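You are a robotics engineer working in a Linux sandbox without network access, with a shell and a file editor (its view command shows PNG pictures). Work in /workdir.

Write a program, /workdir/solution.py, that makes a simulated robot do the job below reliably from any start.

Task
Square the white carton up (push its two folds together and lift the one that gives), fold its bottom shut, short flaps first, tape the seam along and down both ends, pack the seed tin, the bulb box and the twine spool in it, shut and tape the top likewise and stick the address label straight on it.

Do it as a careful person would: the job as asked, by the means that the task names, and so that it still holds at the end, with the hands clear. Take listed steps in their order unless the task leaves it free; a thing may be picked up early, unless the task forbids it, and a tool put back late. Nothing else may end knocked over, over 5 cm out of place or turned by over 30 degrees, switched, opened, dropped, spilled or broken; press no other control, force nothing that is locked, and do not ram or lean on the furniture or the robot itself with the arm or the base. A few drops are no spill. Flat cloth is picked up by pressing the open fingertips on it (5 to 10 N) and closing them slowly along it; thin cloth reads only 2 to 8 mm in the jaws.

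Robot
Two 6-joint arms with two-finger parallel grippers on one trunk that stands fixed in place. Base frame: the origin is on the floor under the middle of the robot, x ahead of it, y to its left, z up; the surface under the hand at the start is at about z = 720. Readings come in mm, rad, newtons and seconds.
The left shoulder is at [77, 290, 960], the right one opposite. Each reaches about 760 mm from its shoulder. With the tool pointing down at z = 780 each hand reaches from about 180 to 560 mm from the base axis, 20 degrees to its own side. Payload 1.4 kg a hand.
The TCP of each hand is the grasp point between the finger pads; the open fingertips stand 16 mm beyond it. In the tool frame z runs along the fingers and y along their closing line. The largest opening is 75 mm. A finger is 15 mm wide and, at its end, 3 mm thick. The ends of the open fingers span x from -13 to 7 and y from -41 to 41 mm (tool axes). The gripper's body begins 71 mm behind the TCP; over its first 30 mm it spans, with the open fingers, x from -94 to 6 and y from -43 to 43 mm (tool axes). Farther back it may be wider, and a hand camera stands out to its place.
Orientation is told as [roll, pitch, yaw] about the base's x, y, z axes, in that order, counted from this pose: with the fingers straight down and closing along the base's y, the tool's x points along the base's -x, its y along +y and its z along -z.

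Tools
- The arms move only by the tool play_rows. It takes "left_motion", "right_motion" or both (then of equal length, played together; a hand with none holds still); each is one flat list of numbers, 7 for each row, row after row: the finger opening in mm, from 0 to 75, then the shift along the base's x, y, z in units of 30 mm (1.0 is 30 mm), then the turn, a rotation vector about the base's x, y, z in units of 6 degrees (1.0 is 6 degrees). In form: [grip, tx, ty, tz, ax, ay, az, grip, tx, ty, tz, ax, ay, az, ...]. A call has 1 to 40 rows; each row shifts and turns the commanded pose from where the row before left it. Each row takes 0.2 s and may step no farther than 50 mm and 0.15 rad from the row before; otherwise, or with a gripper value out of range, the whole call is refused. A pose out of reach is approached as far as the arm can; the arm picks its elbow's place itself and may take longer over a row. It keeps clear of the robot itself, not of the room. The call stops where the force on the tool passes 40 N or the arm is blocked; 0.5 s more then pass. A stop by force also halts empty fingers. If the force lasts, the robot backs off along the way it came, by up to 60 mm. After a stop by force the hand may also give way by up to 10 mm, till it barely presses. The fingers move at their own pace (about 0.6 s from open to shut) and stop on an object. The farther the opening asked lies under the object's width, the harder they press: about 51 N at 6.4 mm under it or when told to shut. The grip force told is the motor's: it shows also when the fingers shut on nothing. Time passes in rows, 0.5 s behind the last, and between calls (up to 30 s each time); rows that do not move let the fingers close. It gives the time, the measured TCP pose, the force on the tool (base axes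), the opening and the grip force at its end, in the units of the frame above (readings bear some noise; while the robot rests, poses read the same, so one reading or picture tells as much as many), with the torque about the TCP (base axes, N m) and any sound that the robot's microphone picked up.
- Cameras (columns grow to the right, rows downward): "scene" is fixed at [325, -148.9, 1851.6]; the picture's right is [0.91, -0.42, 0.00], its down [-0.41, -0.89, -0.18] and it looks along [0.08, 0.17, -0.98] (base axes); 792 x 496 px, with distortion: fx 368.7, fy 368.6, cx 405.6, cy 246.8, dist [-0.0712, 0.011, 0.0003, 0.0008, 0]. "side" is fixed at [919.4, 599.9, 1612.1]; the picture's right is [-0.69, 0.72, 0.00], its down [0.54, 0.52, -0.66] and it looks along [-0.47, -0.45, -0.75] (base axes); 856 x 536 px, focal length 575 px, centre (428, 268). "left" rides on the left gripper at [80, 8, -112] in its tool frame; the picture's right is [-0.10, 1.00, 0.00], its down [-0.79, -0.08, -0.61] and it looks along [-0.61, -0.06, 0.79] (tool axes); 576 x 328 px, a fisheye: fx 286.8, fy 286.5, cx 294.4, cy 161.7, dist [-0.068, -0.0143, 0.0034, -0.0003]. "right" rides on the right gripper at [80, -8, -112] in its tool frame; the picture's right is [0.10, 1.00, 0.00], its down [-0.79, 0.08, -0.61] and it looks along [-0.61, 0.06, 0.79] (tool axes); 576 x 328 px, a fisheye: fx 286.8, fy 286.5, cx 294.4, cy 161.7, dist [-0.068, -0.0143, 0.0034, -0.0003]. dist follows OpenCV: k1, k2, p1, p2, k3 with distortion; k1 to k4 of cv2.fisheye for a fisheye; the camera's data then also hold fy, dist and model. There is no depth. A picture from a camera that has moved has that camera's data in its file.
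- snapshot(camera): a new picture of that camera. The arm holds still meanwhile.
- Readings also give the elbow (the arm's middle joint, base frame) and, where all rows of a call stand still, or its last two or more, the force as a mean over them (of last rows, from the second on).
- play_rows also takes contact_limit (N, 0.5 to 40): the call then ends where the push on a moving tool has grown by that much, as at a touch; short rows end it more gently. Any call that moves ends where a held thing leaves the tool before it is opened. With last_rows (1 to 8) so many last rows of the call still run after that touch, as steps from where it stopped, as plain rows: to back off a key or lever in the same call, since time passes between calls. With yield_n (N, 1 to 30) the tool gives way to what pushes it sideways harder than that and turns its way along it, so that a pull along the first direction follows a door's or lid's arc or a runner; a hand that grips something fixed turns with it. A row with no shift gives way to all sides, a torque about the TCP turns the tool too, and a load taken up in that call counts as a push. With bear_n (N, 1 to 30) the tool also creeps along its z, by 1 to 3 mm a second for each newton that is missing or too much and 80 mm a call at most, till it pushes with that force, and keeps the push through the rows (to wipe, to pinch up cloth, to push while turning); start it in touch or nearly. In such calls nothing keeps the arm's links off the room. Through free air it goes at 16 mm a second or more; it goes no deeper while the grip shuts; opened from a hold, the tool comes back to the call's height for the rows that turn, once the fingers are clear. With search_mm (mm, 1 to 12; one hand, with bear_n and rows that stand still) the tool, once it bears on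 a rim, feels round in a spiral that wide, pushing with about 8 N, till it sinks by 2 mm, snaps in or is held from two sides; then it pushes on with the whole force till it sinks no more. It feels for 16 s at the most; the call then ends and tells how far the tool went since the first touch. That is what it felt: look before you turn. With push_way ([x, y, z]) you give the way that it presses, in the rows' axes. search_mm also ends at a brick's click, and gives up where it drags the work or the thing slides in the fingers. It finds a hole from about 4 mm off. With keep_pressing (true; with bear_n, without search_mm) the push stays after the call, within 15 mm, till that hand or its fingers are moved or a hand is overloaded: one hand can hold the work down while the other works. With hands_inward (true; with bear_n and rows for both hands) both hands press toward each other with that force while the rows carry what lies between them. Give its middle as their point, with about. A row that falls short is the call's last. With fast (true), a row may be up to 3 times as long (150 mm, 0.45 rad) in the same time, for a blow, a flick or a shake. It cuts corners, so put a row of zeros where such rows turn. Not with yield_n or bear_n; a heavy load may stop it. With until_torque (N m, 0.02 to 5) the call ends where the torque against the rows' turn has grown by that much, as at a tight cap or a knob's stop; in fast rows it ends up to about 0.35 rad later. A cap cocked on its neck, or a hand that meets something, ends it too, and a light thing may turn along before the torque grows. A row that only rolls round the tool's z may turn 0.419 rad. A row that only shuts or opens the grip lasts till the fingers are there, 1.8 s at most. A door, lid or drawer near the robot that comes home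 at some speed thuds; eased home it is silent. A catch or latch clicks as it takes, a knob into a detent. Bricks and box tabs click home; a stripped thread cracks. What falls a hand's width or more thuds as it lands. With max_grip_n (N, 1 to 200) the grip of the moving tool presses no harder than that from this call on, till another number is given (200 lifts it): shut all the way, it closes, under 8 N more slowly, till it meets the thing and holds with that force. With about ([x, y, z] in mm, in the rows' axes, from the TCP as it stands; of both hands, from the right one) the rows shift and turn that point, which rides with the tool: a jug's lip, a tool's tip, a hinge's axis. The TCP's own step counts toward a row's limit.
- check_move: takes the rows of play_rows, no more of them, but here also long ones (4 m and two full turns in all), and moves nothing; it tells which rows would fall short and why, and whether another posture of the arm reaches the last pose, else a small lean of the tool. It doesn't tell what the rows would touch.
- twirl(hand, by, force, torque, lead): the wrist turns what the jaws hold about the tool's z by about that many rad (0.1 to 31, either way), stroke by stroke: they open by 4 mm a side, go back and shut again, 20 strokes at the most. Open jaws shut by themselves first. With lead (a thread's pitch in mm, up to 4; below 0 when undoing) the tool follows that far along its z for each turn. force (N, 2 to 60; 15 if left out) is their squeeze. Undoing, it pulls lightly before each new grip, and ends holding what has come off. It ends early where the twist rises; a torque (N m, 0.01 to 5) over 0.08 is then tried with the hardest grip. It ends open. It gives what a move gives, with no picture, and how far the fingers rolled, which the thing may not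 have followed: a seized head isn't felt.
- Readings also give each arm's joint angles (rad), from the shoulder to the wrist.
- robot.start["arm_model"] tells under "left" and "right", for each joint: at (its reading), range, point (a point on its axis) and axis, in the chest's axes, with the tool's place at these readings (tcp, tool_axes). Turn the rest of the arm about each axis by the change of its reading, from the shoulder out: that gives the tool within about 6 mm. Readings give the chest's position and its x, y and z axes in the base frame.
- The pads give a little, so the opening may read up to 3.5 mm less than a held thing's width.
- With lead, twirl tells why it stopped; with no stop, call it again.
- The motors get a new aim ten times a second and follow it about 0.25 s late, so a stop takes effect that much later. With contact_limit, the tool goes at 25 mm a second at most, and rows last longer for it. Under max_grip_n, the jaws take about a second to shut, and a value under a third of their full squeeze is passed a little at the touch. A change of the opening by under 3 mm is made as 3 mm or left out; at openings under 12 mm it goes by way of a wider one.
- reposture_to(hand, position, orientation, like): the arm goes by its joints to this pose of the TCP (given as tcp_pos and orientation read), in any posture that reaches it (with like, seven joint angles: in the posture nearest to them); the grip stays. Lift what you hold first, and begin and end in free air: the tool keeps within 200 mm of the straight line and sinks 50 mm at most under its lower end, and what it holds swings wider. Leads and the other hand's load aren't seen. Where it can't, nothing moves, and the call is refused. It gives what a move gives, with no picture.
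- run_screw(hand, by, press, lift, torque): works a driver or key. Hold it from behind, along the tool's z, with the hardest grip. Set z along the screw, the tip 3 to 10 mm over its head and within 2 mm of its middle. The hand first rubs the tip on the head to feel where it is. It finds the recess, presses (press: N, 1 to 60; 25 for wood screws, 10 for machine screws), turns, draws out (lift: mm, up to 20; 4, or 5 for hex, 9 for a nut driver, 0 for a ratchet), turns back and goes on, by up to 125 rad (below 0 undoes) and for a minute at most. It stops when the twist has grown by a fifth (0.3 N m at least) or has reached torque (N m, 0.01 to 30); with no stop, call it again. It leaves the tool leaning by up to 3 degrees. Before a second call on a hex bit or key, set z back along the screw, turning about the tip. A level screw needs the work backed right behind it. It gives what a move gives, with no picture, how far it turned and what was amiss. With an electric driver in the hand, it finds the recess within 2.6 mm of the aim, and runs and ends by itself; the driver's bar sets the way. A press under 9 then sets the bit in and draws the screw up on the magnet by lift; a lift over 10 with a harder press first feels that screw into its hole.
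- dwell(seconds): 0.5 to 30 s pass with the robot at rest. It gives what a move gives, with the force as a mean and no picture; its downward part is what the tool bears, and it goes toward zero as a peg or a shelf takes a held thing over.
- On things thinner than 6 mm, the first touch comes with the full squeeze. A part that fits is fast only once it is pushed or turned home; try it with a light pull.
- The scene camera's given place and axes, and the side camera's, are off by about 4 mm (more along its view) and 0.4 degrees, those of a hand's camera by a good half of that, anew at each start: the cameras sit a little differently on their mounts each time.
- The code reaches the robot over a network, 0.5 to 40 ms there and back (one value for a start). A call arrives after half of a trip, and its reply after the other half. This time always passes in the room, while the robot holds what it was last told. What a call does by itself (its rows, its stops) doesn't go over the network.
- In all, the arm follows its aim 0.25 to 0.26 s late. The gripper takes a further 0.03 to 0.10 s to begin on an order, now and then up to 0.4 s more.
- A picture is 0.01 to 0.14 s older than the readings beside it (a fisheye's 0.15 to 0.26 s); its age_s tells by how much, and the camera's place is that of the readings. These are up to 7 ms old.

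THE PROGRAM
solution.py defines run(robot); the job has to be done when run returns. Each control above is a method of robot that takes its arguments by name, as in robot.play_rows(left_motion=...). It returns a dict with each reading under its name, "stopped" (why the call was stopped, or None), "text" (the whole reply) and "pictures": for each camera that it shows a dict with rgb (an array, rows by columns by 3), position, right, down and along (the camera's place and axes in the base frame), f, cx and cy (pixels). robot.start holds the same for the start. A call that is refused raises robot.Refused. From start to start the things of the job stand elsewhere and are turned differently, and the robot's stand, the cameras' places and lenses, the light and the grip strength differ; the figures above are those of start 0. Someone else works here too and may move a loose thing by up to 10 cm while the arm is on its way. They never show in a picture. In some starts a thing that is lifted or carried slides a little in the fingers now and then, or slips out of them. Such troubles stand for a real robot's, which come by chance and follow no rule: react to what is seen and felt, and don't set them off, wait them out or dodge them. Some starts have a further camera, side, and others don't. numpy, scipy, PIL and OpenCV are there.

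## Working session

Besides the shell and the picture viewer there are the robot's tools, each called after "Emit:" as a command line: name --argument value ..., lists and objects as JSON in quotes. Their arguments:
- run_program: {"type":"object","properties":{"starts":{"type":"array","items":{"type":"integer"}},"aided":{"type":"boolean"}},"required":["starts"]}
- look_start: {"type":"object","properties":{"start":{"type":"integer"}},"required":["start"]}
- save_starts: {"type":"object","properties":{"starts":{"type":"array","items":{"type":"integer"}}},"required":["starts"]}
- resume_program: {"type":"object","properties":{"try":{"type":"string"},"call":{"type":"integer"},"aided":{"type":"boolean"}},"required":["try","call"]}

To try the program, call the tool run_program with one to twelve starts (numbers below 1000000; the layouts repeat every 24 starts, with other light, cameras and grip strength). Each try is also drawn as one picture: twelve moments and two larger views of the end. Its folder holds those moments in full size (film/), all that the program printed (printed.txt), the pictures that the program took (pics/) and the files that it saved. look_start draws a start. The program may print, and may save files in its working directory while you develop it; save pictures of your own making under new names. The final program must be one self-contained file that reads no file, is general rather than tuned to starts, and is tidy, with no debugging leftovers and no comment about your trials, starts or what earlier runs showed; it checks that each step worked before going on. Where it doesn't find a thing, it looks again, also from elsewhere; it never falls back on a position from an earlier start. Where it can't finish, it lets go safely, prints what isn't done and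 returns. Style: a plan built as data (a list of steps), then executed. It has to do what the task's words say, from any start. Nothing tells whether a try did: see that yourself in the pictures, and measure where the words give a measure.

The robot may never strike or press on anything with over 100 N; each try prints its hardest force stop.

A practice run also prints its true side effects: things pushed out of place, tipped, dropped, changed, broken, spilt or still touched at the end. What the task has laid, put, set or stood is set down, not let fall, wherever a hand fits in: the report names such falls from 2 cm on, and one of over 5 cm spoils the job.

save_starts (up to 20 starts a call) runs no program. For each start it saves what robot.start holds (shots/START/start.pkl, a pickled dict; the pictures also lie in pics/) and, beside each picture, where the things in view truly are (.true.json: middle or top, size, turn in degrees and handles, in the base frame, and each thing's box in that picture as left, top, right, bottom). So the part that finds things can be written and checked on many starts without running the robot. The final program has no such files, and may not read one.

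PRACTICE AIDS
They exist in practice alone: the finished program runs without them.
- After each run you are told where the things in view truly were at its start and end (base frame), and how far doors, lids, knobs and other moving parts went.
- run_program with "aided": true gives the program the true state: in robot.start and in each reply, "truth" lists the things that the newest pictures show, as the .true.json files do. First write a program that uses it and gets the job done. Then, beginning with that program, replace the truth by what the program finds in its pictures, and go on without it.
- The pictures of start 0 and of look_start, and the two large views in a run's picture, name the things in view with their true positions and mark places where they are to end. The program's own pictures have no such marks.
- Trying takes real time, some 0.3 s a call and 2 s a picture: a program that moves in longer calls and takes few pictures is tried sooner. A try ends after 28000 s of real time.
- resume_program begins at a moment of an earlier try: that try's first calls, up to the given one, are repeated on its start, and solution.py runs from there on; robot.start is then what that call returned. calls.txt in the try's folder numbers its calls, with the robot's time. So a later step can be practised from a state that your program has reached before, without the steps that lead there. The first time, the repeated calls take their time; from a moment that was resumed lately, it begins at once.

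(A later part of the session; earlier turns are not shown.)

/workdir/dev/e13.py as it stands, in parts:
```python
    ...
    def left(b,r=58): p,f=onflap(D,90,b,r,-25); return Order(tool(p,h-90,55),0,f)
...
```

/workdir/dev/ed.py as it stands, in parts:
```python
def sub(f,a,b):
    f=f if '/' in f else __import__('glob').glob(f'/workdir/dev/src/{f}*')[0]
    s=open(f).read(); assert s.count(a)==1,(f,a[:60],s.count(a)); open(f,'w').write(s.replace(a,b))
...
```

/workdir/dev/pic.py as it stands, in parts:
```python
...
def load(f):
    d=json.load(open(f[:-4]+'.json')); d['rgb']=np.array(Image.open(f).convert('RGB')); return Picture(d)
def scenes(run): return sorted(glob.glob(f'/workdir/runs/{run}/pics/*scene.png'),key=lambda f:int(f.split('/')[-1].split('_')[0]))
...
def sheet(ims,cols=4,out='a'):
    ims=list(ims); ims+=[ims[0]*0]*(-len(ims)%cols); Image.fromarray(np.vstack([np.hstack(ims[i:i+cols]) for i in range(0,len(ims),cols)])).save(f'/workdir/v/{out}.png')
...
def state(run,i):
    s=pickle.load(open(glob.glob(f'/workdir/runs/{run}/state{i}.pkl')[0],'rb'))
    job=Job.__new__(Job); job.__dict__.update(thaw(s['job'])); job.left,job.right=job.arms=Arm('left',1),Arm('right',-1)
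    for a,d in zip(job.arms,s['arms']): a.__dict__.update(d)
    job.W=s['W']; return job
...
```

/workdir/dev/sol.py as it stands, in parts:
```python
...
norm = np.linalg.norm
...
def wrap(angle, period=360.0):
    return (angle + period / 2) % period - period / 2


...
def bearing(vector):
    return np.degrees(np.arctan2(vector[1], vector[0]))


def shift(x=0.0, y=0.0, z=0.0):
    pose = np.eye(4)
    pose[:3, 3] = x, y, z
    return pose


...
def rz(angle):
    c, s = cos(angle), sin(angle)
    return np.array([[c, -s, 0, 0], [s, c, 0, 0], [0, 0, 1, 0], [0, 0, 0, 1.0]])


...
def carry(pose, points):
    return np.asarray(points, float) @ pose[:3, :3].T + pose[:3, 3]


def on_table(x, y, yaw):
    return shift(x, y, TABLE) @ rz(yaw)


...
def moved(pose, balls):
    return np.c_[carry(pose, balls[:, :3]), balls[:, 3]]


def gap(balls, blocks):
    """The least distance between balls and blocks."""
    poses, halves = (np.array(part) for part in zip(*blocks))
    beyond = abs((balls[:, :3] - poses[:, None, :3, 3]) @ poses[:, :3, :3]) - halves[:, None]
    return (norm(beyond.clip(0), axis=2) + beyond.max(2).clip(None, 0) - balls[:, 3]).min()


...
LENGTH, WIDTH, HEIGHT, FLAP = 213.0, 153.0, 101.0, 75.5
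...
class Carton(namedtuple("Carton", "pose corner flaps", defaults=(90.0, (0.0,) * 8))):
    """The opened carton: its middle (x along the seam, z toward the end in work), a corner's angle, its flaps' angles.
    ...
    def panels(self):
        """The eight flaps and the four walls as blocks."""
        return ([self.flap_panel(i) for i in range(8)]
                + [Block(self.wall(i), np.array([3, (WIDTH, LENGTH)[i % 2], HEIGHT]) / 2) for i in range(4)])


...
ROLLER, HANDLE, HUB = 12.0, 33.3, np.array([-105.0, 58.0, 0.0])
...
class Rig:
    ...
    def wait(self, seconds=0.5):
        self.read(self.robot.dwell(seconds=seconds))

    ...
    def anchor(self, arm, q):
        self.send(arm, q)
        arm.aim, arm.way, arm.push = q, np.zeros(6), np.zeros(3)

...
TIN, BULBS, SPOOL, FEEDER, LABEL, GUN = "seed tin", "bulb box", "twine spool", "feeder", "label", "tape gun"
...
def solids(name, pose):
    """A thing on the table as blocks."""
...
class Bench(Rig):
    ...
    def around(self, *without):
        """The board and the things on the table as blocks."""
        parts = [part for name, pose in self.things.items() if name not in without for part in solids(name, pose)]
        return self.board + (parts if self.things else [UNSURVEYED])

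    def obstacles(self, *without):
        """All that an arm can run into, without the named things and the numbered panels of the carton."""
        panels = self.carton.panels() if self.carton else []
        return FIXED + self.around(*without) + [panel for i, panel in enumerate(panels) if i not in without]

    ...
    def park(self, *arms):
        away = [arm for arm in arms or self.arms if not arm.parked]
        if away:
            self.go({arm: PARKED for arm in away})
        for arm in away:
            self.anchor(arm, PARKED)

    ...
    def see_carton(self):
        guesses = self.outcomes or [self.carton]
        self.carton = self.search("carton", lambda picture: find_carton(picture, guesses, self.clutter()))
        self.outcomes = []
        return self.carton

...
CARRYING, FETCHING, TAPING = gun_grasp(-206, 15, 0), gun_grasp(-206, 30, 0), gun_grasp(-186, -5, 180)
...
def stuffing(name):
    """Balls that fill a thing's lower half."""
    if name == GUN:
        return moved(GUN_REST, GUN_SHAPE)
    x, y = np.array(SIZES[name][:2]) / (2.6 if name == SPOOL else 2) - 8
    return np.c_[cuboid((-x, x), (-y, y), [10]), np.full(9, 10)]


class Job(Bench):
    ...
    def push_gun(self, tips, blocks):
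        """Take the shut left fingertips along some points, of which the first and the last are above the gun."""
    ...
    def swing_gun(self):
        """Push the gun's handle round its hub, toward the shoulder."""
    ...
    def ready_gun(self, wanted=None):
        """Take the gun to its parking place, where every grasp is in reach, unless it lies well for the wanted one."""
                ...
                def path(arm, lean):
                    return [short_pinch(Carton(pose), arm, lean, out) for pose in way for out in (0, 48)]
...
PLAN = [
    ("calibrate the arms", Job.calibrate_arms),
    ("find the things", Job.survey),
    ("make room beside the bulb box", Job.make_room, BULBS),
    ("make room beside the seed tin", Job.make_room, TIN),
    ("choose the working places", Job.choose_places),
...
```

```bash
cd /workdir; cat dev/src/35_things.py dev/src/15_shapes.py dev/src/10_camera.py; cat dev/exp_swing.py; cat dev/build.py; cat dev/pic.py
```

```text
# ---------------------------------------------------------------- the loose things
# A thing's frame lies on the table under its middle, x along its length.

TIN, BULBS, SPOOL, FEEDER, LABEL, GUN = "seed tin", "bulb box", "twine spool", "feeder", "label", "tape gun"
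UPSET_GUN = "tape gun on its edge"
SIZES = {TIN: (95, 56, 28), BULBS: (105, 55, 40), SPOOL: (52, 52, 40), FEEDER: (118, 120, 75), LABEL: (114, 76, 75)}
WEIGHTS = {TIN: 1.1, BULBS: 1.5, SPOOL: 0.5, GUN: 4.0}
GUN_REST, GUN_ON_EDGE = shift(z=29), shift(z=55) @ ry(-21) @ rx(-90) @ shift(*-HUB)
COMPASS = np.array([(cos(a), sin(a)) for a in range(0, 360, 10)])
WORKTOP = grid(shift(z=TABLE), np.arange(230, 900, 10.0), np.arange(-740, 740, 10.0))

# Tests on red, green and blue, taken relative to the table's.
TINTS = {
    TIN: lambda r, g, b: (g > 1.14 * r) & (g > 1.14 * b) & (g > 0.2),
    BULBS: lambda r, g, b: (b > 1.25 * g) & (r > 1.08 * g) & (b > r) & (b > 0.2),
    SPOOL: lambda r, g, b: (r > 1.33 * b) & (g > 0.74 * r) & (g > 1.15 * b) & (r > 0.3),
    LABEL: lambda r, g, b: (b > 1.3) & (b > 0.8 * r),
    GUN: lambda r, g, b: (r > 2.1 * g) & (b > 0.62 * g) & (r > 0.3),
    UPSET_GUN: lambda r, g, b: (r > 1.9 * b) & (r > 1.35 * g) & (r > 0.25),
}


def cuboid(xs, ys, zs):
    return np.array([(x, y, z) for x in np.linspace(*xs, 3) for y in np.linspace(*ys, 3) for z in zs])


def ring(x, y, z, radius):
    return np.c_[radius * COMPASS + (x, y), np.full(len(COMPASS), z)]


def outline(name):
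    """Points that span the coloured part of a thing."""
    handle = cuboid((-294, -171), (HANDLE - 10.5, HANDLE + 10.5), (-16, 16))
    if name == GUN:
        return carry(GUN_REST, np.vstack([handle, ring(*HUB[:2], 26, 37)]))
    if name == UPSET_GUN:
        rolls = [ring(*axis, z, radius) for axis, radius in ((HUB[:2], 55), ((0, 0), ROLLER + 3)) for z in (-24, 24)]
        return carry(GUN_ON_EDGE, np.vstack([handle, *rolls]))
    length, width, height = SIZES[name]
    if name == SPOOL:
        return np.vstack([ring(0, 0, z, width / 2) for z in (0, height)])
    return cuboid((-length / 2, length / 2), (-width / 2, width / 2), (height * (name == LABEL), height))


def solids(name, pose):
    """A thing on the table as blocks."""
    if name == GUN:
        return [block(pose, (-296, -160), (HANDLE - 12, HANDLE + 12), (0, 46)),
                block(pose, (-70, 13), (-13, 45), (0, 58)),
                *(block(pose @ shift(*HUB) @ rz(a), (-55, 55), (-23, 23), (0, 58)) for a in (0, 45, 90, 135))]
    length, width, height = SIZES[name]
    return [block(pose, (-length / 2, length / 2), (-width / 2, width / 2), ((height - 1) * (name == LABEL), height))]


def balanced(picture):
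    """The picture's red, green and blue relative to the table's."""
    colours = picture.colours(WORKTOP[20:-20, 15:-15]).reshape(-1, 3)
    return np.moveaxis(picture.rgb / np.median(colours[colours.min(1) > 25], 0), 2, 0)


def patches(picture, name, neck):
    """The sizeable patches of a thing's colour over the table, parted where they are narrower than a neck.

    Each comes as its pixels, about where it is, and a pixel's size there.
    """
    table = WORKTOP.reshape(-1, 3) + 25 * Z
    seen = picture.project(table)
    scales = norm(table - picture.pose[:3, 3], axis=1) / picture.focal[0]
    mask = TINTS[name](*balanced(picture))
    mask = ndimage.binary_propagation(ndimage.binary_erosion(mask), np.ones((3, 3)), mask)
    depth = ndimage.distance_transform_edt(ndimage.binary_fill_holes(mask) if name == LABEL else mask, scales.min())
    reach, nearest = ndimage.distance_transform_edt(depth <= neck / 2, scales.min(), return_indices=True)
    labels = ndimage.label(reach <= (scales.min() if name in SIZES else 25 + neck / 2))[0][tuple(nearest)]
    labels *= mask & (reach <= 0.8 * neck)
    for label in np.flatnonzero(np.bincount(labels[labels > 0]) > 40):
        pixels = np.argwhere(labels == label)[:, ::-1]
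        distances = norm(seen - pixels.mean(0), axis=1)
        scale = scales[distances.argmin()]
        sharp = scale < 1.8 or not picture.fisheye
        if sharp and distances.min() * scale < 13 and 900 < len(pixels) * scale ** 2 < 24000:
            yield pixels, table[distances.argmin()], scale


def fit_thing(picture, name, pixels, place, scale):
    """How badly a thing's outline matches the hull of a patch at best, and its pose then."""
    points, hull = outline(name), (pixels @ COMPASS.T).max(0)

    def pose(x):
        return on_table(*x[:3]) @ shift(*-points.mean(0)[:2])

    def misfit(x):
        return np.r_[((picture.project(carry(pose(x), points)) @ COMPASS.T).max(0) - hull) * scale + x[3], x[3]]
    fit = min((least_squares(misfit, [*place[:2], yaw, 0], loss="soft_l1", f_scale=2, max_nfev=25)
               for yaw in range(0, 180 if name in SIZES else 360, 60)), key=lambda fit: norm(fit.fun))
    return np.sqrt(np.mean(fit.fun ** 2)), pose(fit.x)


def find_thing(picture, name):
    """A thing's pose from its coloured patch, or None."""
    for neck in (0, 14, 28):
        fits = [fit_thing(picture, name, *patch) for patch in patches(picture, name, neck)]
        error, pose = min(fits, key=lambda fit: fit[0], default=(np.inf, None))
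        if error < {LABEL: 2.0, SPOOL: 2.2, UPSET_GUN: 4.5}.get(name, 3.5):
            return pose
    return None


def find_upset_gun(picture):
    """The place under the gun's hub if it stands on its roll, or None. The red handle tells it from a strip of tape."""
    pose = find_thing(picture, UPSET_GUN)
    if pose is None:
        return None
    handle = picture.project(carry(pose @ GUN_ON_EDGE, [(-232, HANDLE, 0)]))
    return pose if read_at(TINTS[GUN](*balanced(picture)), handle, 0).all() else None


def hub_outline(picture, gun):
    """At what radius the dark ring round the gun's hub shows, in the directions toward the handle."""
    radii = np.arange(22, 52, 0.25)
    spokes = [ring(*HUB[:2], 55, radius)[12:25] for radius in radii]
    return radii[picture.colours(carry(gun, spokes)).sum(2).argmin(0)]


def face_view(picture, face, length, width):
    """A piece of a flat face, in grey and as if seen from straight above."""
    points = grid(face, np.arange(-length, length, 4) / 2, np.arange(-width, width, 4) / 2)
    return np.float32(picture.colours(points).mean(2))


def find_print(picture, face, pattern):
    """By how much a pattern is turned on a face, or None if it does not show there."""
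    views = {turn: face_view(picture, face @ rz(turn), LENGTH, WIDTH) for turn in range(-45, 46)}
    match, turn = max((cv2.matchTemplate(views[turn], pattern, cv2.TM_CCOEFF_NORMED).max(), turn) for turn in views)
    return turn if match > 0.6 else None


def find_board(picture, flat):
    """The instruction board that leans behind the work, as blocks."""
    points = grid(shift(z=TABLE), np.arange(620, 1000, 4.0), np.arange(-500, 500, 4.0))
    inside = (abs(carry(inverse(flat), points))[..., :2] < [192, 139]).all(-1)
    bright = (read_at(balanced(picture).min(0), picture.project(points)) > 1.25) & ~inside
    labels, count = ndimage.label(ndimage.binary_opening(ndimage.binary_fill_holes(bright), iterations=2))
    if not count:
        return []
    board = labels == np.bincount(labels[labels > 0]).argmax()
    x, y = points[board.any(1), board.argmax(1)[board.any(1)], :2].T
    line = least_squares(lambda k: np.polyval(k, y) - x, [0, np.median(x)], loss="cauchy", f_scale=4)
    y = y[abs(line.fun) < 60]
    foot = on_table(line.x[1], 0, -np.degrees(np.arctan(line.x[0])))
    return [block(foot @ ry(25), (0, 150), (y.min(), y.max()), (0, 300))]
# ---------------------------------------------------------------- shapes

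Block = namedtuple("Block", "pose half")


def block(pose, xs, ys, zs):
    """The block that spans these ranges in the pose's frame."""
    spans = np.array([xs, ys, zs], float)
    return Block(pose @ shift(*spans.mean(1)), abs(spans[:, 1] - spans[:, 0]) / 2)


def beads(start, end, count):
    """Balls (x, y, z, radius) in a row."""
    return np.linspace(start, end, count)


def moved(pose, balls):
    return np.c_[carry(pose, balls[:, :3]), balls[:, 3]]


def gap(balls, blocks):
    """The least distance between balls and blocks."""
    poses, halves = (np.array(part) for part in zip(*blocks))
    beyond = abs((balls[:, :3] - poses[:, None, :3, 3]) @ poses[:, :3, :3]) - halves[:, None]
    return (norm(beyond.clip(0), axis=2) + beyond.max(2).clip(None, 0) - balls[:, 3]).min()


def apart(balls, others):
    return (cdist(balls[:, :3], others[:, :3]) - balls[:, 3:] - others[:, 3]).min()


FOREARM_SHAPE = np.vstack([(0, 0, 0, 50), beads((40, 0, 55, 38), (245, 0, 60, 38), 6)])
WRIST_SHAPE = np.array([(0, 0, 0, 35), (0, 0, 60, 33), *((24 * cos(a), 24 * sin(a), 85, 9) for a in range(0, 360, 30))])


@lru_cache
def hand_shape(opening):
    """The hand as balls in the tool frame."""
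    parts = [beads((-44, 0, -112, 33), (-44, 0, -166, 36), 3), beads((-10, 0, -121, 7), (70, 0, -121, 8), 6),
             beads((87, -8, -121, 14), (87, 8, -121, 14), 2)]
    parts += [beads((-80, y, z, 15), (-8, y, z, 15), 5) for y in (-30, 0, 30) for z in (-72, -90)]
    for s in (1, -1):
        parts.append(beads((-58, s * (58 - opening / 3), -76, 7), (-30, s * (58 - opening / 3), -76, 7), 3))
        for edge in ([(3, 14, 2), (3, 4, 3), (3, -8, 3), (1, -22, 5), (-3, -40, 9), (-6, -56, 12)],
                     [(-3, 14, 2), (-10, 6, 3), (-21, -9, 3), (-31, -27, 6), (-42, -45, 9), (-60, -56, 12)]):
            parts.append([(x, s * (opening / 2 + r), z, r) for x, z, r in edge])
    return np.vstack(parts)


LENGTH, WIDTH, HEIGHT, FLAP = 213.0, 153.0, 101.0, 75.5
FAR, LEFT, NEAR, RIGHT = range(4)
SHUT = 90.0


class Carton(namedtuple("Carton", "pose corner flaps", defaults=(90.0, (0.0,) * 8))):
    """The opened carton: its middle (x along the seam, z toward the end in work), a corner's angle, its flaps' angles.

    The sides are numbered round z from +x; flaps 0 to 3 are at the end in work, 4 to 7 at the other.
    """

    def wall(self, side):
        """The middle of a wall, x outward."""
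        frame = self.pose @ rz(180 * (side // 2))
        if side % 2:
            return frame @ rz(self.corner) @ shift(WIDTH / 2) @ rz(90 - self.corner)
        return frame @ shift(LENGTH / 2) @ rz(self.corner - 90)

    def flap(self, index, angle=None):
        """The middle of a flap's crease, x out of its outer face, z toward its edge."""
        angle = self.flaps[index] if angle is None else angle
        return self.wall(index % 4) @ rx(180 * (index // 4)) @ shift(z=HEIGHT / 2 - 3.5 * (1 - index % 2)) @ ry(-angle)

    @property
    def seam(self):
        return self.pose @ shift(z=HEIGHT / 2)

    def folded(self, angles):
        return self._replace(flaps=tuple(angles.get(i, angle) for i, angle in enumerate(self.flaps)))

    def sheared(self, corner):
        """With another corner angle; lying on its side, it stays on the table."""
        rise = (sin(corner) - sin(self.corner)) * WIDTH / 2 * abs(self.pose[2, 1])
        return self._replace(pose=shift(z=rise) @ self.pose, corner=corner)

    def flap_panel(self, index, angle=None):
        half = (WIDTH, LENGTH)[index % 2] / 2 - 3
        return block(self.flap(index, angle), (-1.5, 1.5), (-half, half), (0, FLAP))

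    def panels(self):
        """The eight flaps and the four walls as blocks."""
        return ([self.flap_panel(i) for i in range(8)]
                + [Block(self.wall(i), np.array([3, (WIDTH, LENGTH)[i % 2], HEIGHT]) / 2) for i in range(4)])


# The tape gun's frame: in the middle of its roller, x from the handle to the nose, y toward the roll,
# z along the roller (up, as the gun lies).
ROLLER, HANDLE, HUB = 12.0, 33.3, np.array([-105.0, 58.0, 0.0])
GUN_SHAPE = np.vstack(
    [beads((-280, HANDLE, 0, 17), (-170, HANDLE, 0, 17), 7), [(*HUB, 30)]]
    + [beads((0, 0, z, 12), (-60, 25, z, 12), 5) for z in (-17, 0, 17)]
    + [[(*HUB + [41 * cos(a), 41 * sin(a), z], 14) for a in range(0, 360, 30)] for z in (-15, 15)])
# ---------------------------------------------------------------- pictures

class Picture:
    """An image together with its camera's lens and pose."""

    def __init__(self, data, pose=None):
        self.rgb = np.asarray(data["rgb"], np.uint8)
        self.grey = cv2.GaussianBlur(self.rgb.astype(np.float32).mean(2), (0, 0), 0.7)
        self.focal = np.array([data["f"], data.get("fy", data["f"])])
        self.centre = np.array([data["cx"], data["cy"]])
        self.fisheye = data.get("model") == "fisheye"
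        self.dist = np.r_[data.get("dist", []), np.zeros(5)]
        self.usable = np.ones(self.grey.shape, np.uint8)
        if pose is None:
            pose = np.eye(4)
            pose[:3] = np.stack([data[key] for key in ("right", "down", "along", "position")], 1)
        self.pose = pose

    def project(self, points, pose=None):
        x, y, z = np.moveaxis(carry(inverse(self.pose if pose is None else pose), points), -1, 0)
        k = self.dist
        if self.fisheye:
            radius = np.maximum(np.hypot(x, y), 1e-9)
            angle = np.minimum(np.arctan2(radius, z), 1.6)
            gain = angle * np.polyval([k[3], k[2], k[1], k[0], 1], angle ** 2) / radius
            u, v = x * gain, y * gain
        else:
            x, y = x / np.maximum(z, 1), y / np.maximum(z, 1)
            r2 = x * x + y * y
            gain = np.polyval([k[4], k[1], k[0], 1], r2)
            u = x * gain + 2 * k[2] * x * y + k[3] * (r2 + 2 * x * x)
            v = y * gain + 2 * k[3] * x * y + k[2] * (r2 + 2 * y * y)
        return np.stack([u, v], -1) * self.focal + self.centre

    def shows(self, points):
        pixels = self.project(points)
        return min(pixels.min(), (self.grey.shape[::-1] - pixels).min()) > 6

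    def colours(self, points):
        """The colours seen at a grid of points; black where the picture has none."""
        pixels = self.project(points).astype(np.float32)
        seen = cv2.remap(self.usable, pixels, None, cv2.INTER_NEAREST)
        return cv2.remap(self.rgb, pixels, None, cv2.INTER_LINEAR) * seen[..., None]

    def profiles(self, points, along, outward, reach, pose=None, image=None):
        """Brightness across edges, in quarter-pixel steps, with its pixels and normals."""
        middle = self.project(points, pose)
        tangent = unit(self.project(points + along, pose) - middle)
        normal = tangent[:, ::-1] * [1, -1]
        normal *= np.sign(((self.project(points + outward, pose) - middle) * normal).sum(1))[:, None]
        pixels = middle[:, None] + normal[:, None] * np.arange(-reach, reach + 0.01, 0.25)[:, None]
        image = self.grey if image is None else image
        values = np.mean([read_at(image, pixels + step * tangent[:, None]) for step in (-2.4, -0.8, 0.8, 2.4)], 0)
        return values, pixels, normal, read_at(self.usable, pixels, 0).min(1) > 0


def read_at(image, pixels, order=1):
    return ndimage.map_coordinates(image, [pixels[..., 1], pixels[..., 0]], order=order)


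def grid(pose, xs, ys):
    """Points in the pose's xy plane, as rows along x."""
    x, y = np.meshgrid(xs, ys)
    return carry(pose, np.stack([x, y, np.zeros_like(x)], -1))
_rg=Job.ready_gun; FIRST=[1]
def rg(j,*a):
    if FIRST:
        FIRST.pop(); j.wait()
        for arm in j.arms: j.anchor(arm,arm.joints); arm.grip=0
        j.things.pop(GUN); j.carton=Carton(on_table(494,22,46)@shift(z=HEIGHT/2+FLAP),90,(90,)*4+(0,)*4); j.park(); j.see_carton()
    _rg(j,*a)
PLAN[5]=(PLAN[5][0],rg)
#!/usr/bin/env python3
"""build.py final | build.py dev [exp.py] [from=RUN:STEP] [until=STEP]"""
import sys,glob
src='\n\n'.join(open(f).read() for f in sorted(glob.glob('/workdir/dev/src/*.py')))
open('/workdir/dev/sol.py','w').write(src)
if len(sys.argv)>1:
    if sys.argv[1]=='dev':
        opt=dict(a.split('=',1) for a in sys.argv[2:] if '=' in a)
        src+='\n\nOPT=%r\n'%opt+open('/workdir/dev/harness.py').read()
        for a in sys.argv[2:]:
            if '=' not in a: src+='\n'+open(a).read()
    open('/workdir/solution.py','w').write(src)
compile(src,'solution.py','exec')
import sys,json,glob,pickle; sys.path.insert(0,'/workdir/dev')
from sol import *
from PIL import Image
def load(f):
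    d=json.load(open(f[:-4]+'.json')); d['rgb']=np.array(Image.open(f).convert('RGB')); return Picture(d)
def scenes(run): return sorted(glob.glob(f'/workdir/runs/{run}/pics/*scene.png'),key=lambda f:int(f.split('/')[-1].split('_')[0]))
def crop(p,ctr,r=66,k=3):
    u,v=p.project(np.array(ctr,float)).astype(int); im=cv2.resize(p.rgb[v-r:v+r,u-r:u+r],None,fx=k,fy=k,interpolation=cv2.INTER_CUBIC)
    return im,(lambda P:(p.project(P)-[u-r,v-r]+.5)*k-.5)
def sheet(ims,cols=4,out='a'):
    ims=list(ims); ims+=[ims[0]*0]*(-len(ims)%cols); Image.fromarray(np.vstack([np.hstack(ims[i:i+cols]) for i in range(0,len(ims),cols)])).save(f'/workdir/v/{out}.png')
def overlay(p,c,txt='',r=70,k=2.6):
    im,px=crop(p,c.pose[:3,3],r,k); P=c.panels()
    for i,b in enumerate(P):
        q=rim(b)[:,0]; q=q[in_sight(q,p.pose[:3,3],P[:i]+P[i+1:])]
        for u in px(q): cv2.circle(im,tuple(np.int32(u*16)),20,(255,0,0) if i<4 else (0,90,255),-1,cv2.LINE_AA,4)
    cv2.putText(im,txt,(2,12),0,.42,(255,255,0)); return im
def thaw(v):
    if isinstance(v,tuple) and v and isinstance(v[0],str) and v[0][0]=='@': return globals()[v[0][1:]](*v[1])
    if isinstance(v,dict): return {k:thaw(x) for k,x in v.items()}
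    return [thaw(x) for x in v] if isinstance(v,list) else v
def state(run,i):
    s=pickle.load(open(glob.glob(f'/workdir/runs/{run}/state{i}.pkl')[0],'rb'))
    job=Job.__new__(Job); job.__dict__.update(thaw(s['job'])); job.left,job.right=job.arms=Arm('left',1),Arm('right',-1)
    for a,d in zip(job.arms,s['arms']): a.__dict__.update(d)
    job.W=s['W']; return job
def calls(run): return pickle.load(open(glob.glob(f'/workdir/runs/{run}/calls.pkl')[0],'rb'))
def hand_pics(run,job):
    """(n, arm, Picture, bent) for every hand picture of a run"""
    fs=sorted([f for f in glob.glob(f'/workdir/runs/{run}/pics/*.png') if f.endswith(('left.png','right.png')) and not f.split('/')[-1].startswith('000')],key=lambda f:int(f.split('/')[-1].split('_')[0]))
    out=[]
    for n,name,k,r in calls(run):
        if name!='snapshot': last=r
        elif k['camera'] in('left','right'):
            a=getattr(job,k['camera']); a.joints=np.delete(last[a.name+'_joint angles'],2); a.way=np.zeros(6); out.append([n,a,None,a.bent,last[a.name+'_width']])
    for o,f in zip(out[::-1],fs[::-1]): o[2]=load(f); o[2].pose=o[1].camera_pose(o[3])
    return out
np.set_printoptions(precision=1,suppress=True,linewidth=200)
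def snaps(run,cam='scene'):
    fs=sorted(glob.glob(f'/workdir/runs/{run}/pics/*{cam}.png'),key=lambda f:int(f.split('/')[-1].split('_')[0]))
    return dict(zip([c[0] for c in calls(run) if c[1]=='snapshot' and c[2]['camera']==cam][::-1],fs[::-1]))
def commands(run,side):
    """{n:(commanded joints, actual joints)}"""
    a=Arm(side,1 if side=='left' else -1); out={}; sent=None
    for n,name,k,r in calls(run):
        if name=='reposture_to' and k['hand']==side: sent=a.links(np.delete(k['like'],2))[6]
        if name=='play_rows' and side+'_motion' in k:
            for row in np.reshape(k[side+'_motion'],(-1,7)): sent=nudged(sent,row[1:]*[30,30,30,6,6,6])
        if name!='snapshot' and sent is not None: out[n]=(a.solve(sent)[0],np.delete(r[side+'_joint angles'],2))
    return out
def fits(run): return {f['n']:{**f,'guesses':thaw(f['guesses']),'found':thaw(f['found'])} for f in pickle.load(open(f'/workdir/runs/{run}/fits.pkl','rb'))}
```

```bash
cd /workdir; cat dev/harness.py; ls runs/119_start175 runs/118_start175; sed -n '300,330p' runs/118_start175/calls.txt | cut -c1-200; cat runs/118_start175/printed.txt; echo; cat runs/118_start176/printed.txt;  sed -n '640,665p' runs/118_start176/calls.txt | cut -c1-200
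```

```text
# ================= dev harness
import pickle, os, sys, traceback, copy
np.set_printoptions(precision=1,suppress=True,linewidth=200)
LOG=open('log.txt','w')
def log(*a):
    print(f'[{SPY.n} {SPY.t:.0f}s]',*a,file=LOG,flush=True)
class Spy:
    def __init__(s,robot): s.r=robot; s.start=robot.start; s.Refused=robot.Refused; s.n=0; s.t=0; s.truth={}; s.calls=[]; s.k=0; s.W=np.eye(4)
    def __getattr__(s,name):
        def call(**k):
            s.n+=1
            try: r=getattr(s.r,name)(**k)
            except s.Refused as e: log('REFUSED',name,e); raise
            s.t=r.get('time_s',s.t)
            if name=='snapshot':
                s.fresh={t['name']:t for t in r.get('truth',[])}; s.truth.update(s.fresh)
            if r.get('stopped'): log('STOP',r['stopped'])
            if name!='snapshot':
                extra=[l for l in r['text'].split('\n') if not l.startswith(('left_','right_','time_s','chest','left joints','right joints','stops so far','stopped in'))]
                if extra: print('    ',extra,file=TRACE,flush=True)
                if [l for l in extra if not l.startswith('heard') or 'thud' in l]: log('TEXT',extra)
            s.calls.append((s.n,name,k,{a:b for a,b in r.items() if a not in('pictures','text')}))
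            return r
        return call
SPY=None
def tr(job,*names,cams=('scene','side'),tag=''):
    """picture(s) + truth in the program's frame"""
    from PIL import Image
    T={}
    for c in cams:
        r=SPY.snapshot(camera=c); T.update(SPY.fresh); d=r['pictures'][c]; im=d['rgb']
        if c in('scene','side'):
            p=Picture(d); ctr=np.array(FOCUS,float); u,v=p.project(ctr); h=p.focal[0]*FOCUS_R/norm(p.pose[:3,3]-ctr)
            up=p.project(ctr+[30,0,0])-[u,v]; ang=bearing(up)+90 if c=='scene' else 0
            M=cv2.getRotationMatrix2D((float(u),float(v)),float(ang),200/h); M[:,2]+=[200-u,200-v]; im=cv2.warpAffine(im,M,(400,400),flags=cv2.INTER_CUBIC)
        else: im=im[::-1,::-1]
        os.makedirs('v',exist_ok=True); Image.fromarray(im).save(f'v/{SPY.k:03d}_{tag}_{c}.png')
    SPY.k+=1; out=[]
    for n,t in T.items():
        m=n.replace('white carton ','')
        if 'now' in t and 'angles' in names and abs(t['now'])>.5: out.append(''.join(w[0] for w in m.split()[:2])+f"={t['now']:g}")
    out.sort()
    for n,t in T.items():
        m=n.replace('white carton ','')
        if m in names: out.append(f"| {m} {carry(SPY.W,t.get('centre',t.get('top')))} yaw {t.get('yaw')} tilt {t.get('tilt')} {t.get('foot_top_z','')}"+(f" h{carry(SPY.W,t['handles'][0])}" if 'handles' in t else ''))
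    log(f'#{SPY.k-1}',tag,*out); return T
FOCUS=[460,0,800]; FOCUS_R=290
def st(job,tag=''):
    log(tag,*[f'{a.name[0]} tip{a.tip} lag{a.lag} w{a.width};' for a in job.arms if norm(a.aim-PARKED)>.01])
def gauge(job):
    T=SPY.start.get('truth')
    if T:
        t={t['name']:t for t in T}['white carton inside']; F=shift(*t['top'][:2],TABLE)@rz(t['yaw'])@shift(75,44.3); SPY.W=job.flat@inverse(F)
    log('errors',job.left.errors,job.right.errors,'flat',job.flat[:2,3],bearing(job.flat[:,0]))
def brief(T,names=None):
    out=[]
    for n,t in sorted(T.items()):
        m=n.replace('white carton ','')
        if 'now' in t:
            if abs(t['now'])>2 and abs(t['now']-90)>1 and not names: out.append(''.join(w[0] for w in m.split()[:2])+f"={t['now']:.0f}")
        elif m in (names or ['inside']): out.append(f"{m} {carry(SPY.W,t.get('centre',t.get('top'))).round()} y{t.get('yaw')}"+(f" t{t['tilt']}" if t.get('tilt') else ''))
    return ' '.join(out)
def shot(tag,cams=None):
    cams=cams or (['side'] if 'side' in SPY.start['pictures'] or SPY.side else ['scene'])
    global log
    keep,log=log,lambda *a:None
    try: return tr(None,cams=cams,tag=tag)
    finally: log=keep
def wrap_method(cls,name,after):
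    f=getattr(cls,name)
    def g(self,*a,**k):
        r=f(self,*a,**k); after(self,r,*a,**k); return r
    setattr(cls,name,g)
def told(j,*a,**k):
    c=j.carton; log('carton',c.pose[:2,3].round(),round(bearing(c.pose[:,0]),1),'c',round(c.corner),np.int32(c.flaps[:4]),getattr(find_carton,'last',''),'|',brief(SPY.fresh))
TRUE={TIN:TIN,BULBS:BULBS,SPOOL:SPOOL,GUN:'red tape gun',LABEL:'address label'}
def told_thing(j,p,name):
    p=p@shift(-141,50) if name==GUN else p; log('see',p[:2,3].round(),round(bearing(p[:,0])),'|',brief(SPY.fresh,[TRUE[name]]))
def moved_note(j,r,*legs,**k):
    f=sys._getframe(2)
    while f.f_code.co_name in('travel','go','shut','park','g','bring','settle'): f=f.f_back
    name=f.f_code.co_name; arms=[a for a in j.arms if any(a in l for l in legs)]
    print(SPY.n,f'{SPY.t:.0f}s',name,f.f_lineno-f.f_code.co_firstlineno,*[f'{a.name[0]} {a.tip.round()} lag{a.lag.round()} a{norm(difference(a.pose,a.goal)[3:]):.0f} w{a.width:.0f}' for a in arms],file=TRACE,flush=True)
    if name in OPT.get('film','').split(','): print('   #',SPY.k,brief(T:=shot(name,OPT.get('cams','').split(',') if 'cams' in OPT else None)),brief(T,OPT.get('watch','-').replace('_',' ').split(',')),file=TRACE,flush=True)
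FITS=[]; _fc=find_carton
def find_carton(picture,guesses,balls):
    c=_fc(picture,guesses,balls); FITS.append(dict(n=SPY.n,guesses=freeze(list(guesses)),balls=balls,found=freeze(c),truth=SPY.fresh,W=SPY.W)); return c
_ft=fit_carton
def fit_carton(*a):
    r=_ft(*a); find_carton.last=[round(float(r[0]))]; return r
_tp=taped
def taped(*a):
    r=_tp(*a); log('taped',round(r,2)); return r
_fp=find_print
def find_print(*a):
    r=_fp(*a); log('print',r,brief(SPY.fresh,['address label','inside'])); return r
TRACE=open('trace.txt','w')
def run(robot):
    global SPY
    SPY=Spy(robot); first=0; SPY.side='side' in robot.start['pictures']
    wrap_method(Job,'see_carton',told); wrap_method(Job,'glimpse',told); wrap_method(Job,'see_lying',lambda j,r:told(j) if j.carton else log('flat')); wrap_method(Job,'touch',lambda j,r,*a:log('touch',round(r,1))); wrap_method(Job,'see',told_thing); wrap_method(Job,'move',moved_note); wrap_method(Job,'inside',lambda j,r,n:log('inside',r,brief(SPY.fresh,[TIN,BULBS,SPOOL]))); wrap_method(Job,'roll_on',lambda j,*a:log('rise',round(j.rise,1))); wrap_method(Job,'see_hub',lambda j,r:log('hub',r[::2],'' if j.hub is None else np.median(abs(r-j.hub))))
    rec=Job.recover
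    def recover(j):
        e=sys.exc_info()[1]; log('TROUBLE',str(e)[:90],[f'{f.name}:{f.lineno}' for f in traceback.extract_tb(e.__traceback__)[1:] if f.name!='g']); shot('trouble',['scene']+['side']*SPY.side)
        try: rec(j)
        except Exception as e2: log('RECOVER FAILED',e2); raise
    Job.recover=recover
    if 'from' in OPT:
        d,k=OPT['from'].split(':'); first=int(k)
        state=pickle.load(open(__import__('glob').glob(f'/workdir/runs/{d}*/state{first}.pkl')[0],'rb'))
        job=Job.__new__(Job); job.__dict__.update(thaw(state['job'])); job.robot=SPY
        job.left,job.right=job.arms=Arm('left',1),Arm('right',-1)
        for a,s in zip(job.arms,state['arms']): a.__dict__.update(s)
        for k,v in Job(SPY).__dict__.items() if 'left_width' in robot.start else (): job.__dict__.setdefault(k,v)
        SPY.n,SPY.W,SPY.t,SPY.side=state['n'],state['W'],state['t'],state['side']
    else: job=Job(SPY)
    for i,step in enumerate(PLAN+[None]):
        if i<first: continue
        if i>first: job.wait()
        pickle.dump(dict(job=freeze({k:v for k,v in job.__dict__.items() if k not in('robot','left','right','arms')}),arms=[a.__dict__ for a in job.arms],n=SPY.n,W=SPY.W,t=SPY.t,side=SPY.side),open(f'state{i}.pkl','wb'))
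        if step is None or str(i)==OPT.get('until'): log('== end',i); break
        log('== step',i,step[0])
        try:
            if 'retry' in OPT:
                if not attempt(job,*step,tries=int(OPT['retry'])): raise Failed('gave up')
            else: step[1](job,*step[2:])
            if i==1: gauge(job)
        except Exception as e:
            log('EXC',repr(e),[f'{f.name}:{f.lineno}' for f in traceback.extract_tb(e.__traceback__)[1:] if f.name!='g']); print('EXC',i,e); shot('exc',['scene']+['side']*SPY.side); break
    pickle.dump(FITS,open('fits.pkl','wb')); pickle.dump(SPY.calls,open('calls.pkl','wb'))
def freeze(v):
    if isinstance(v,(Carton,Block)): return ('@'+type(v).__name__,tuple(v))
    if isinstance(v,dict): return {k:freeze(x) for k,x in v.items()}
    return [freeze(x) for x in v] if isinstance(v,list) else v
def thaw(v):
    if isinstance(v,tuple) and v and isinstance(v[0],str) and v[0][0]=='@': return globals()[v[0][1:]](*v[1])
    if isinstance(v,dict): return {k:thaw(x) for k,x in v.items()}
    return [thaw(x) for x in v] if isinstance(v,list) else v
runs/118_start175:
calls.txt
film
film.png
pics
printed.txt
solution.py

runs/119_start175:
calls.pkl
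calls.txt
film
film.png
fits.pkl
log.txt
pics
printed.txt
solution.py
state0.pkl
state1.pkl
state2.pkl
state3.pkl
state4.pkl
state5.pkl
state6.pkl
trace.txt
300 733.4 s reposture_to
301 734.1 s reposture_to
302 735.5 s play_rows
303 737.4 s play_rows
304 738.7 s play_rows
305 740.6 s play_rows
306 746.8 s play_rows
307 747.5 s reposture_to
308 748.3 s reposture_to
309 748.3 s snapshot
310 748.7 s snapshot
311 748.8 s snapshot
312 749.2 s snapshot
313 749.4 s snapshot
314 749.8 s snapshot
315 750.0 s snapshot
316 750.1 s snapshot
317 750.3 s snapshot
318 750.4 s snapshot
319 750.5 s snapshot
320 751.0 s snapshot
Laying the tape gun down: stopped in row 29 (left hand): the held thing left the tool; the commanded pose is now the measured one.
Trying to tape the bottom: the left hand has no reach or no room.
Trying to tape the bottom: the left hand has no reach or no room.
Trying to tape the bottom: the left hand has no reach or no room.
Trying to tape the bottom: the left hand has no reach or no room.
Trying to tape the bottom: the left hand has no reach or no room.
Trying to tape the bottom: the left hand has no reach or no room.
Not done: tape the bottom; line the carton up; turn it over; pack the seed tin; pack the bulb box; pack the twine spool; crease the short top flaps; fold the short top flaps; tuck the short top flaps in; fold the long top flaps; tape the top; put the tape gun back; stick the label on

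Trying to stick the label on: stopped in row 5 (right hand): the held thing left the tool; the commanded pose is now the measured one.
Trying to stick the label on: the label is not to be seen.
Trying to stick the label on: the label is not to be seen.
Trying to stick the label on: the label is not to be seen.
Trying to stick the label on: the label is not to be seen.
Trying to stick the label on: the label is not to be seen.
Not done: stick the label on
640 1547.4 s snapshot
641 1551.7 s play_rows
642 1553.5 s play_rows
643 1554.5 s dwell
644 1555.4 s play_rows
645 1556.4 s dwell
646 1557.3 s play_rows
647 1558.3 s dwell
648 1559.3 s play_rows
649 1560.3 s dwell
650 1561.2 s play_rows
651 1562.9 s play_rows
652 1565.1 s play_rows
653 1567.6 s play_rows
654 1570.8 s play_rows
655 1572.3 s play_rows
656 1573.8 s play_rows
657 1576.6 s play_rows
658 1580.3 s play_rows
659 1581.0 s reposture_to
660 1581.1 s snapshot
661 1581.2 s snapshot
662 1582.4 s snapshot
663 1582.6 s snapshot
664 1586.3 s play_rows
665 1587.4 s play_rows
```

```bash
cd /workdir/dev; cat ed.py; cat > /tmp/e1.py <<'EOF'
import sys; sys.path.insert(0,'/workdir/dev')
from ed import sub
sub('55','''        """Push the gun's handle round its hub, toward the shoulder."""
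        pose = self.things[GUN]
        turn = np.clip(wrap(bearing(carry(pose, HUB) - self.left.base) - bearing(pose[:, 0])), -65, 65)
        way = [(0, 38, 110), (0, 38, 20), (0, 12, 20), (0.33, 12, 20), (0.67, 12, 20), (1, 12, 20), (1, 30, 110)]
        tips = [carry(pose @ shift(*HUB) @ rz(part * turn), (-240, HANDLE + np.sign(turn) * aside, up) - HUB)
                for part, aside, up in way]
        self.push_gun(tips, self.obstacles(GUN) + solids(GUN, pose)[2:])
''','''        """Push the nearer end of the gun round its hub, so that the handle comes toward the shoulder."""
        pose, shoulder = self.things[GUN], self.left.base
        turn = np.clip(wrap(bearing(carry(pose, HUB) - shoulder) - bearing(pose[:, 0])), -70, 70)
        way = [(0, 26, 110), (0, 26, 20), (0, 0, 20), (0.33, 0, 20), (0.67, 0, 20), (1, 0, 20), (1, 18, 110)]
        ends = [[carry(pose @ shift(*HUB) @ rz(part * turn), (x, y + side * (half + aside), up) - HUB)
                 for part, aside, up in way]
                for x, y, half, side in ((-240, HANDLE, 12, np.sign(turn)), (-10, 16, 29, -np.sign(turn)))]
        tips = min(ends, key=lambda tips: norm(tips - shoulder, axis=1).max())
        self.push_gun(tips, self.obstacles(GUN) + solids(GUN, pose)[2:])
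''')
EOF
python3 /tmp/e1.py; python3 build.py; cat > /tmp/g1.py <<'EOF'
import sys; sys.path.insert(0,'/workdir/dev')
from pic import *
import sol
from multiprocessing import Pool
job=state('119_start175',6)
job.carton=Carton(on_table(487,18,49)@shift(z=HEIGHT/2+FLAP),90,(90,)*4+(0,)*4)
L=job.left
def sim(a):
    hub,yaw=a
    pose=on_table(*hub,yaw)@shift(*-HUB); out=''
    for swings in range(4):
        job.things[GUN]=pose
        if gap(moved(pose,stuffing(GUN)),job.around(GUN)+job.carton.panels())<0: return out+'x'
        ease=lambda g: L.ease([pose@shift(z=up)@g for up in (0,65)],60,job.obstacles(GUN))
        if max(ease(g) for g in (CARRYING,FETCHING,TAPING))>-6*swings-3: return out+'+'
        def go(*a,**k): pass
        job.go=go; job.move=go; job.park=go
        try: job.swing_gun()
        except Failed: return out+'F'
        turn=np.clip(wrap(bearing(carry(pose,HUB)-L.base)-bearing(pose[:,0])),-70,70)
        pose=pose@shift(*HUB)@rz(turn*.9)@shift(*-HUB); out+='s'
    return out+'?'
hubs=[(500,450),(560,420),(620,450),(680,430),(726,405),(560,600),(640,620),(450,620)]
yaws=range(-180,180,30)
with Pool(8) as p: R=p.map(sim,list(product(hubs,yaws)))
print(' '*12,*[f'{y:5d}' for y in yaws])
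for i,h in enumerate(hubs): print(f'{str(h):12}',*[f'{r:>5}' for r in R[i*12:i*12+12]])
print({k:(v[:2,3].round()) for k,v in job.things.items()}, job.board[0].pose[:3,3])
EOF
nproc; time python3 /tmp/g1.py
```

```text
def sub(f,a,b):
    f=f if '/' in f else __import__('glob').glob(f'/workdir/dev/src/{f}*')[0]
    s=open(f).read(); assert s.count(a)==1,(f,a[:60],s.count(a)); open(f,'w').write(s.replace(a,b))
def between(f,a,b,new):
    f=f if '/' in f else __import__('glob').glob(f'/workdir/dev/src/{f}*')[0]
    s=open(f).read(); assert s.count(a)==1,(f,a[:60],s.count(a)); i=s.index(a); k=s.index(b,i+1) if b else len(s); open(f,'w').write(s[:i]+new+s[k:])
2
              -180  -150  -120   -90   -60   -30     0    30    60    90   120   150
(500, 450)       x    s+    sx     +     x     x     +     +     +     +     +    s+
(560, 420)     ss+    s+    s+     +     +     x     +     +     +     +    s+    s+
(620, 450)     ss+   ssx    s+    s+     +     +     +     +     +    s+    s+   ss+
(680, 430)     ss+   ss+   ss+    s+    s+     +     +     +    s+    s+   ss+   ss+
(726, 405)      sF   ss+   ss+    s+    s+     +     +     +    s+    s+   ss+   ss+
(560, 600)     ss+   ss+   ss+    s+    s+     +     +     x     +     +    s+    s+
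(640, 620)     ss+  sss+   ss+   ss+    s+    s+     +     +     +    s+    s+   ss+
(450, 620)      s+   ss+     F     x     +     +     +    sx     x     +     +    s+
{'label': array([ 547., -335.]), 'feeder': array([ 573., -335.]), 'bulb box': array([ 347., -425.]), 'twine spool': array([408., 500.]), 'seed tin': array([ 442., -523.]), 'tape gun': array([652., 341.])} [875.  -54.1 824.2]
real	0m1.961s
user	0m3.217s
sys	0m0.157s
```

```bash
cd /workdir/dev; cat > exp_swing.py <<'EOF'
FIRST=[1]
def rg(j,*a):
    if FIRST:
        FIRST.pop(); j.wait()
        for arm in j.arms: j.anchor(arm,arm.joints); arm.grip=0
        j.things.pop(GUN); j.carton=Carton(on_table(487,18,49)@shift(z=HEIGHT/2+FLAP),90,(90,)*4+(0,)*4); j.park(); j.see_carton()
    j.ready_gun(CARRYING)
PLAN[6]=('gun',rg)
EOF
python3 build.py dev exp_swing.py from=119_start175:6 until=7 retry=3
```

```text
(no output)
```

Emit:
resume_program --try "118_start175" --call 308 --aided true

```text
start 175: the program ran to its end; ended at 845 s after 42 calls; force stops 0; side effects: none; picture: runs/120_start175/film.png
truly, at the start (base frame, mm): seed tin middle [326.0, -227.0, 734.0], turned 20.0 degrees; white carton inside top [470.0, 51.0, 798.0], turned -87.0 degrees; bulb box middle [345.0, -427.0, 740.0], turned 106.0 degrees; twine spool middle [397.0, 501.0, 740.0], turned -17.0 degrees; address label middle [545.0, -335.0, 795.0], turned -88.0 degrees; white carton left bottom flap middle [428.0, 79.0, 728.0], turned to 0.0 degrees (shut 90.0, open 0.0); white carton back bottom flap middle [434.0, -101.0, 731.0], turned to 0.0 degrees (shut 90.0, open 0.0); white carton front bottom flap middle [426.0, 49.0, 722.0], turned to 0.0 degrees (shut 90.0, open 0.0); white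 carton right bottom flap middle [440.0, -131.0, 724.0], turned to -0.0 degrees (shut 90.0, open 0.0); white carton left wall middle [513.0, 84.0, 728.0], turned to 2.0 degrees (shut 90.0, open 0.0); white carton back wall middle [523.0, -96.0, 731.0], turned to 178.0 degrees (shut 90.0, open 0.0); white carton right wall middle [525.0, -127.0, 724.0], turned to 2.0 degrees (shut 90.0, open 0.0); white carton left top flap middle [598.0, 88.0, 728.0], turned to 0.0 degrees (shut 90.0, open 0.0); white carton front top flap middle [603.0, 58.0, 722.0], turned to 0.0 degrees (shut 90.0, open 0.0); white carton right top flap middle [609.0, -122.0, 724.0], turned to -0.0 degrees (shut 90.0, open 0.0); white carton back top flap middle [612.0, -91.0, 731.0], turned to 0.0 degrees (shut 90.0, open 0.0)
truly, at the end (base frame, mm): white carton middle [429.0, 68.0, 846.0], turned -131.0 degrees; seed tin middle [441.0, -524.0, 734.0], turned -90.0 degrees; white carton inside top [487.0, 18.0, 891.0], turned -131.0 degrees; bulb box middle [345.0, -427.0, 740.0], turned 106.0 degrees; twine spool middle [397.0, 501.0, 740.0], turned -17.0 degrees; address label middle [545.0, -335.0, 795.0], turned -88.0 degrees
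truly, parts that move: white carton left bottom flap turns from 90 (shut) to 0 (open) degrees: 0 at the start, -0.4 to 113 on the way, 89.9 at the end; white carton back bottom flap turns from 90 (shut) to 0 (open) degrees: 0 at the start, -3.4 to 90.3 on the way, 90.2 at the end; white carton front bottom flap turns from 90 (shut) to 0 (open) degrees: 0 at the start, -2.6 to 90.3 on the way, 90.2 at the end; white carton right bottom flap turns from 90 (shut) to 0 (open) degrees: -0 at the start, -0.6 to 118.8 on the way, 89.9 at the end; white carton left wall turns from 90 (shut) to 0 (open) degrees: 2 at the start, 2 to 135 on the way, 89.6 at the end; white carton back wall turns from 90 (shut) to 0 (open) degrees: 178 at the start, 45 to 178 on the way, 90.4 at the end; white carton right wall turns from 90 (shut) to 0 (open) degrees: 2 at the start, 2 to 135 on the way, 89.6 at the end; white carton left top flap turns from 90 (shut) to 0 (open) degrees: 0 at the start, 0 to 0 on the way, 0 at the end
```

```bash
cd /workdir; cut -c1-220 runs/120_start175/log.txt; cut -c1-150 runs/120_start175/trace.txt; cat > /tmp/p1.py <<'EOF'
import sys; sys.path.insert(0,'/workdir/dev')
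from pic import *
fs=scenes('120_start175'); ims=[]
for f in fs[-8:]:
    p=load(f); im=p.rgb[0:230,130:430]; ims.append(cv2.resize(im,None,fx=1.2,fy=1.2))
sheet(ims,4)
EOF
python3 /tmp/p1.py
```

```text
[103 157s] == step 6 gun
[109 753s] carton [493.  18.] 49.0 c 90 [90 90 90 90] [23] | inside [493.  17. 891.] y-131.0
[111 753s] see [757. 425.] -159 | 
[117 774s] see [772. 409.] -117 | 
[123 794s] see [786. 385.] -74 | 
[129 814s] see [744. 335.] -13 | 
[144 844s] see [589. 472.] -45 | 
[145 845s] == end 7
107 752s rg 4 r [ 208. -546. 1002.] lag[-1. -0.  0.] a0 w0
112 758s push_gun 7 l [603. 463. 827.] lag[-1. -1.  3.] a1 w0
114 770s push_gun 8 l [641. 309. 830.] lag[-3. -0. -0.] a0 w0
115 773s push_gun 9 l [ 228.  542. 1000.] lag[-1. -1. -4.] a1 w0
118 778s push_gun 7 l [630. 336. 827.] lag[ 3. -2.  3.] a1 w0
120 789s push_gun 8 l [758. 250. 820.] lag[ 3. -7. 10.] a2 w0
121 794s push_gun 9 l [229. 540. 997.] lag[-3.  1. -2.] a0 w0
124 798s push_gun 7 l [775. 484. 815.] lag[ 5.  2. 14.] a2 w0
126 810s push_gun 8 l [670. 366. 828.] lag[-1.  2.  2.] a0 w0
127 814s push_gun 9 l [229. 544. 998.] lag[-3. -3. -2.] a2 w0
130 818s grip_gun 1 l [640. 343. 803.] lag[ 4. -1.  6.] a1 w60
131 820s close_on 3 l [671. 341. 761.] lag[-0. -5.  0.] a0 w60
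133 822s close_on 4 l [671. 335. 762.] lag[-1.  1. -1.] a0 w60
135 825s close_on 5 l [686. 332. 735.] lag[-1.  0. -0.] a0 w60
136 827s close_on 8 l [687. 331. 735.] lag[-2.  1.  0.] a0 w22
137 830s lift 12 l [659. 329. 796.] lag[4. 3. 4.] a1 w22
138 832s set_down 4 l [535. 503. 795.] lag[ 2. -1.  5.] a2 w22
139 834s set_down 5 l [536. 502. 747.] lag[ 2. -0.  3.] a1 w22
140 836s set_down 7 l [537. 500. 739.] lag[ 0.  2. -6.] a1 w22
141 838s set_down 11 l [541. 507. 805.] lag[-3. -4. -5.] a1 w50
142 843s ready_gun 16 l [228. 540. 997.] lag[-1.  1. -1.] a1 w50
```

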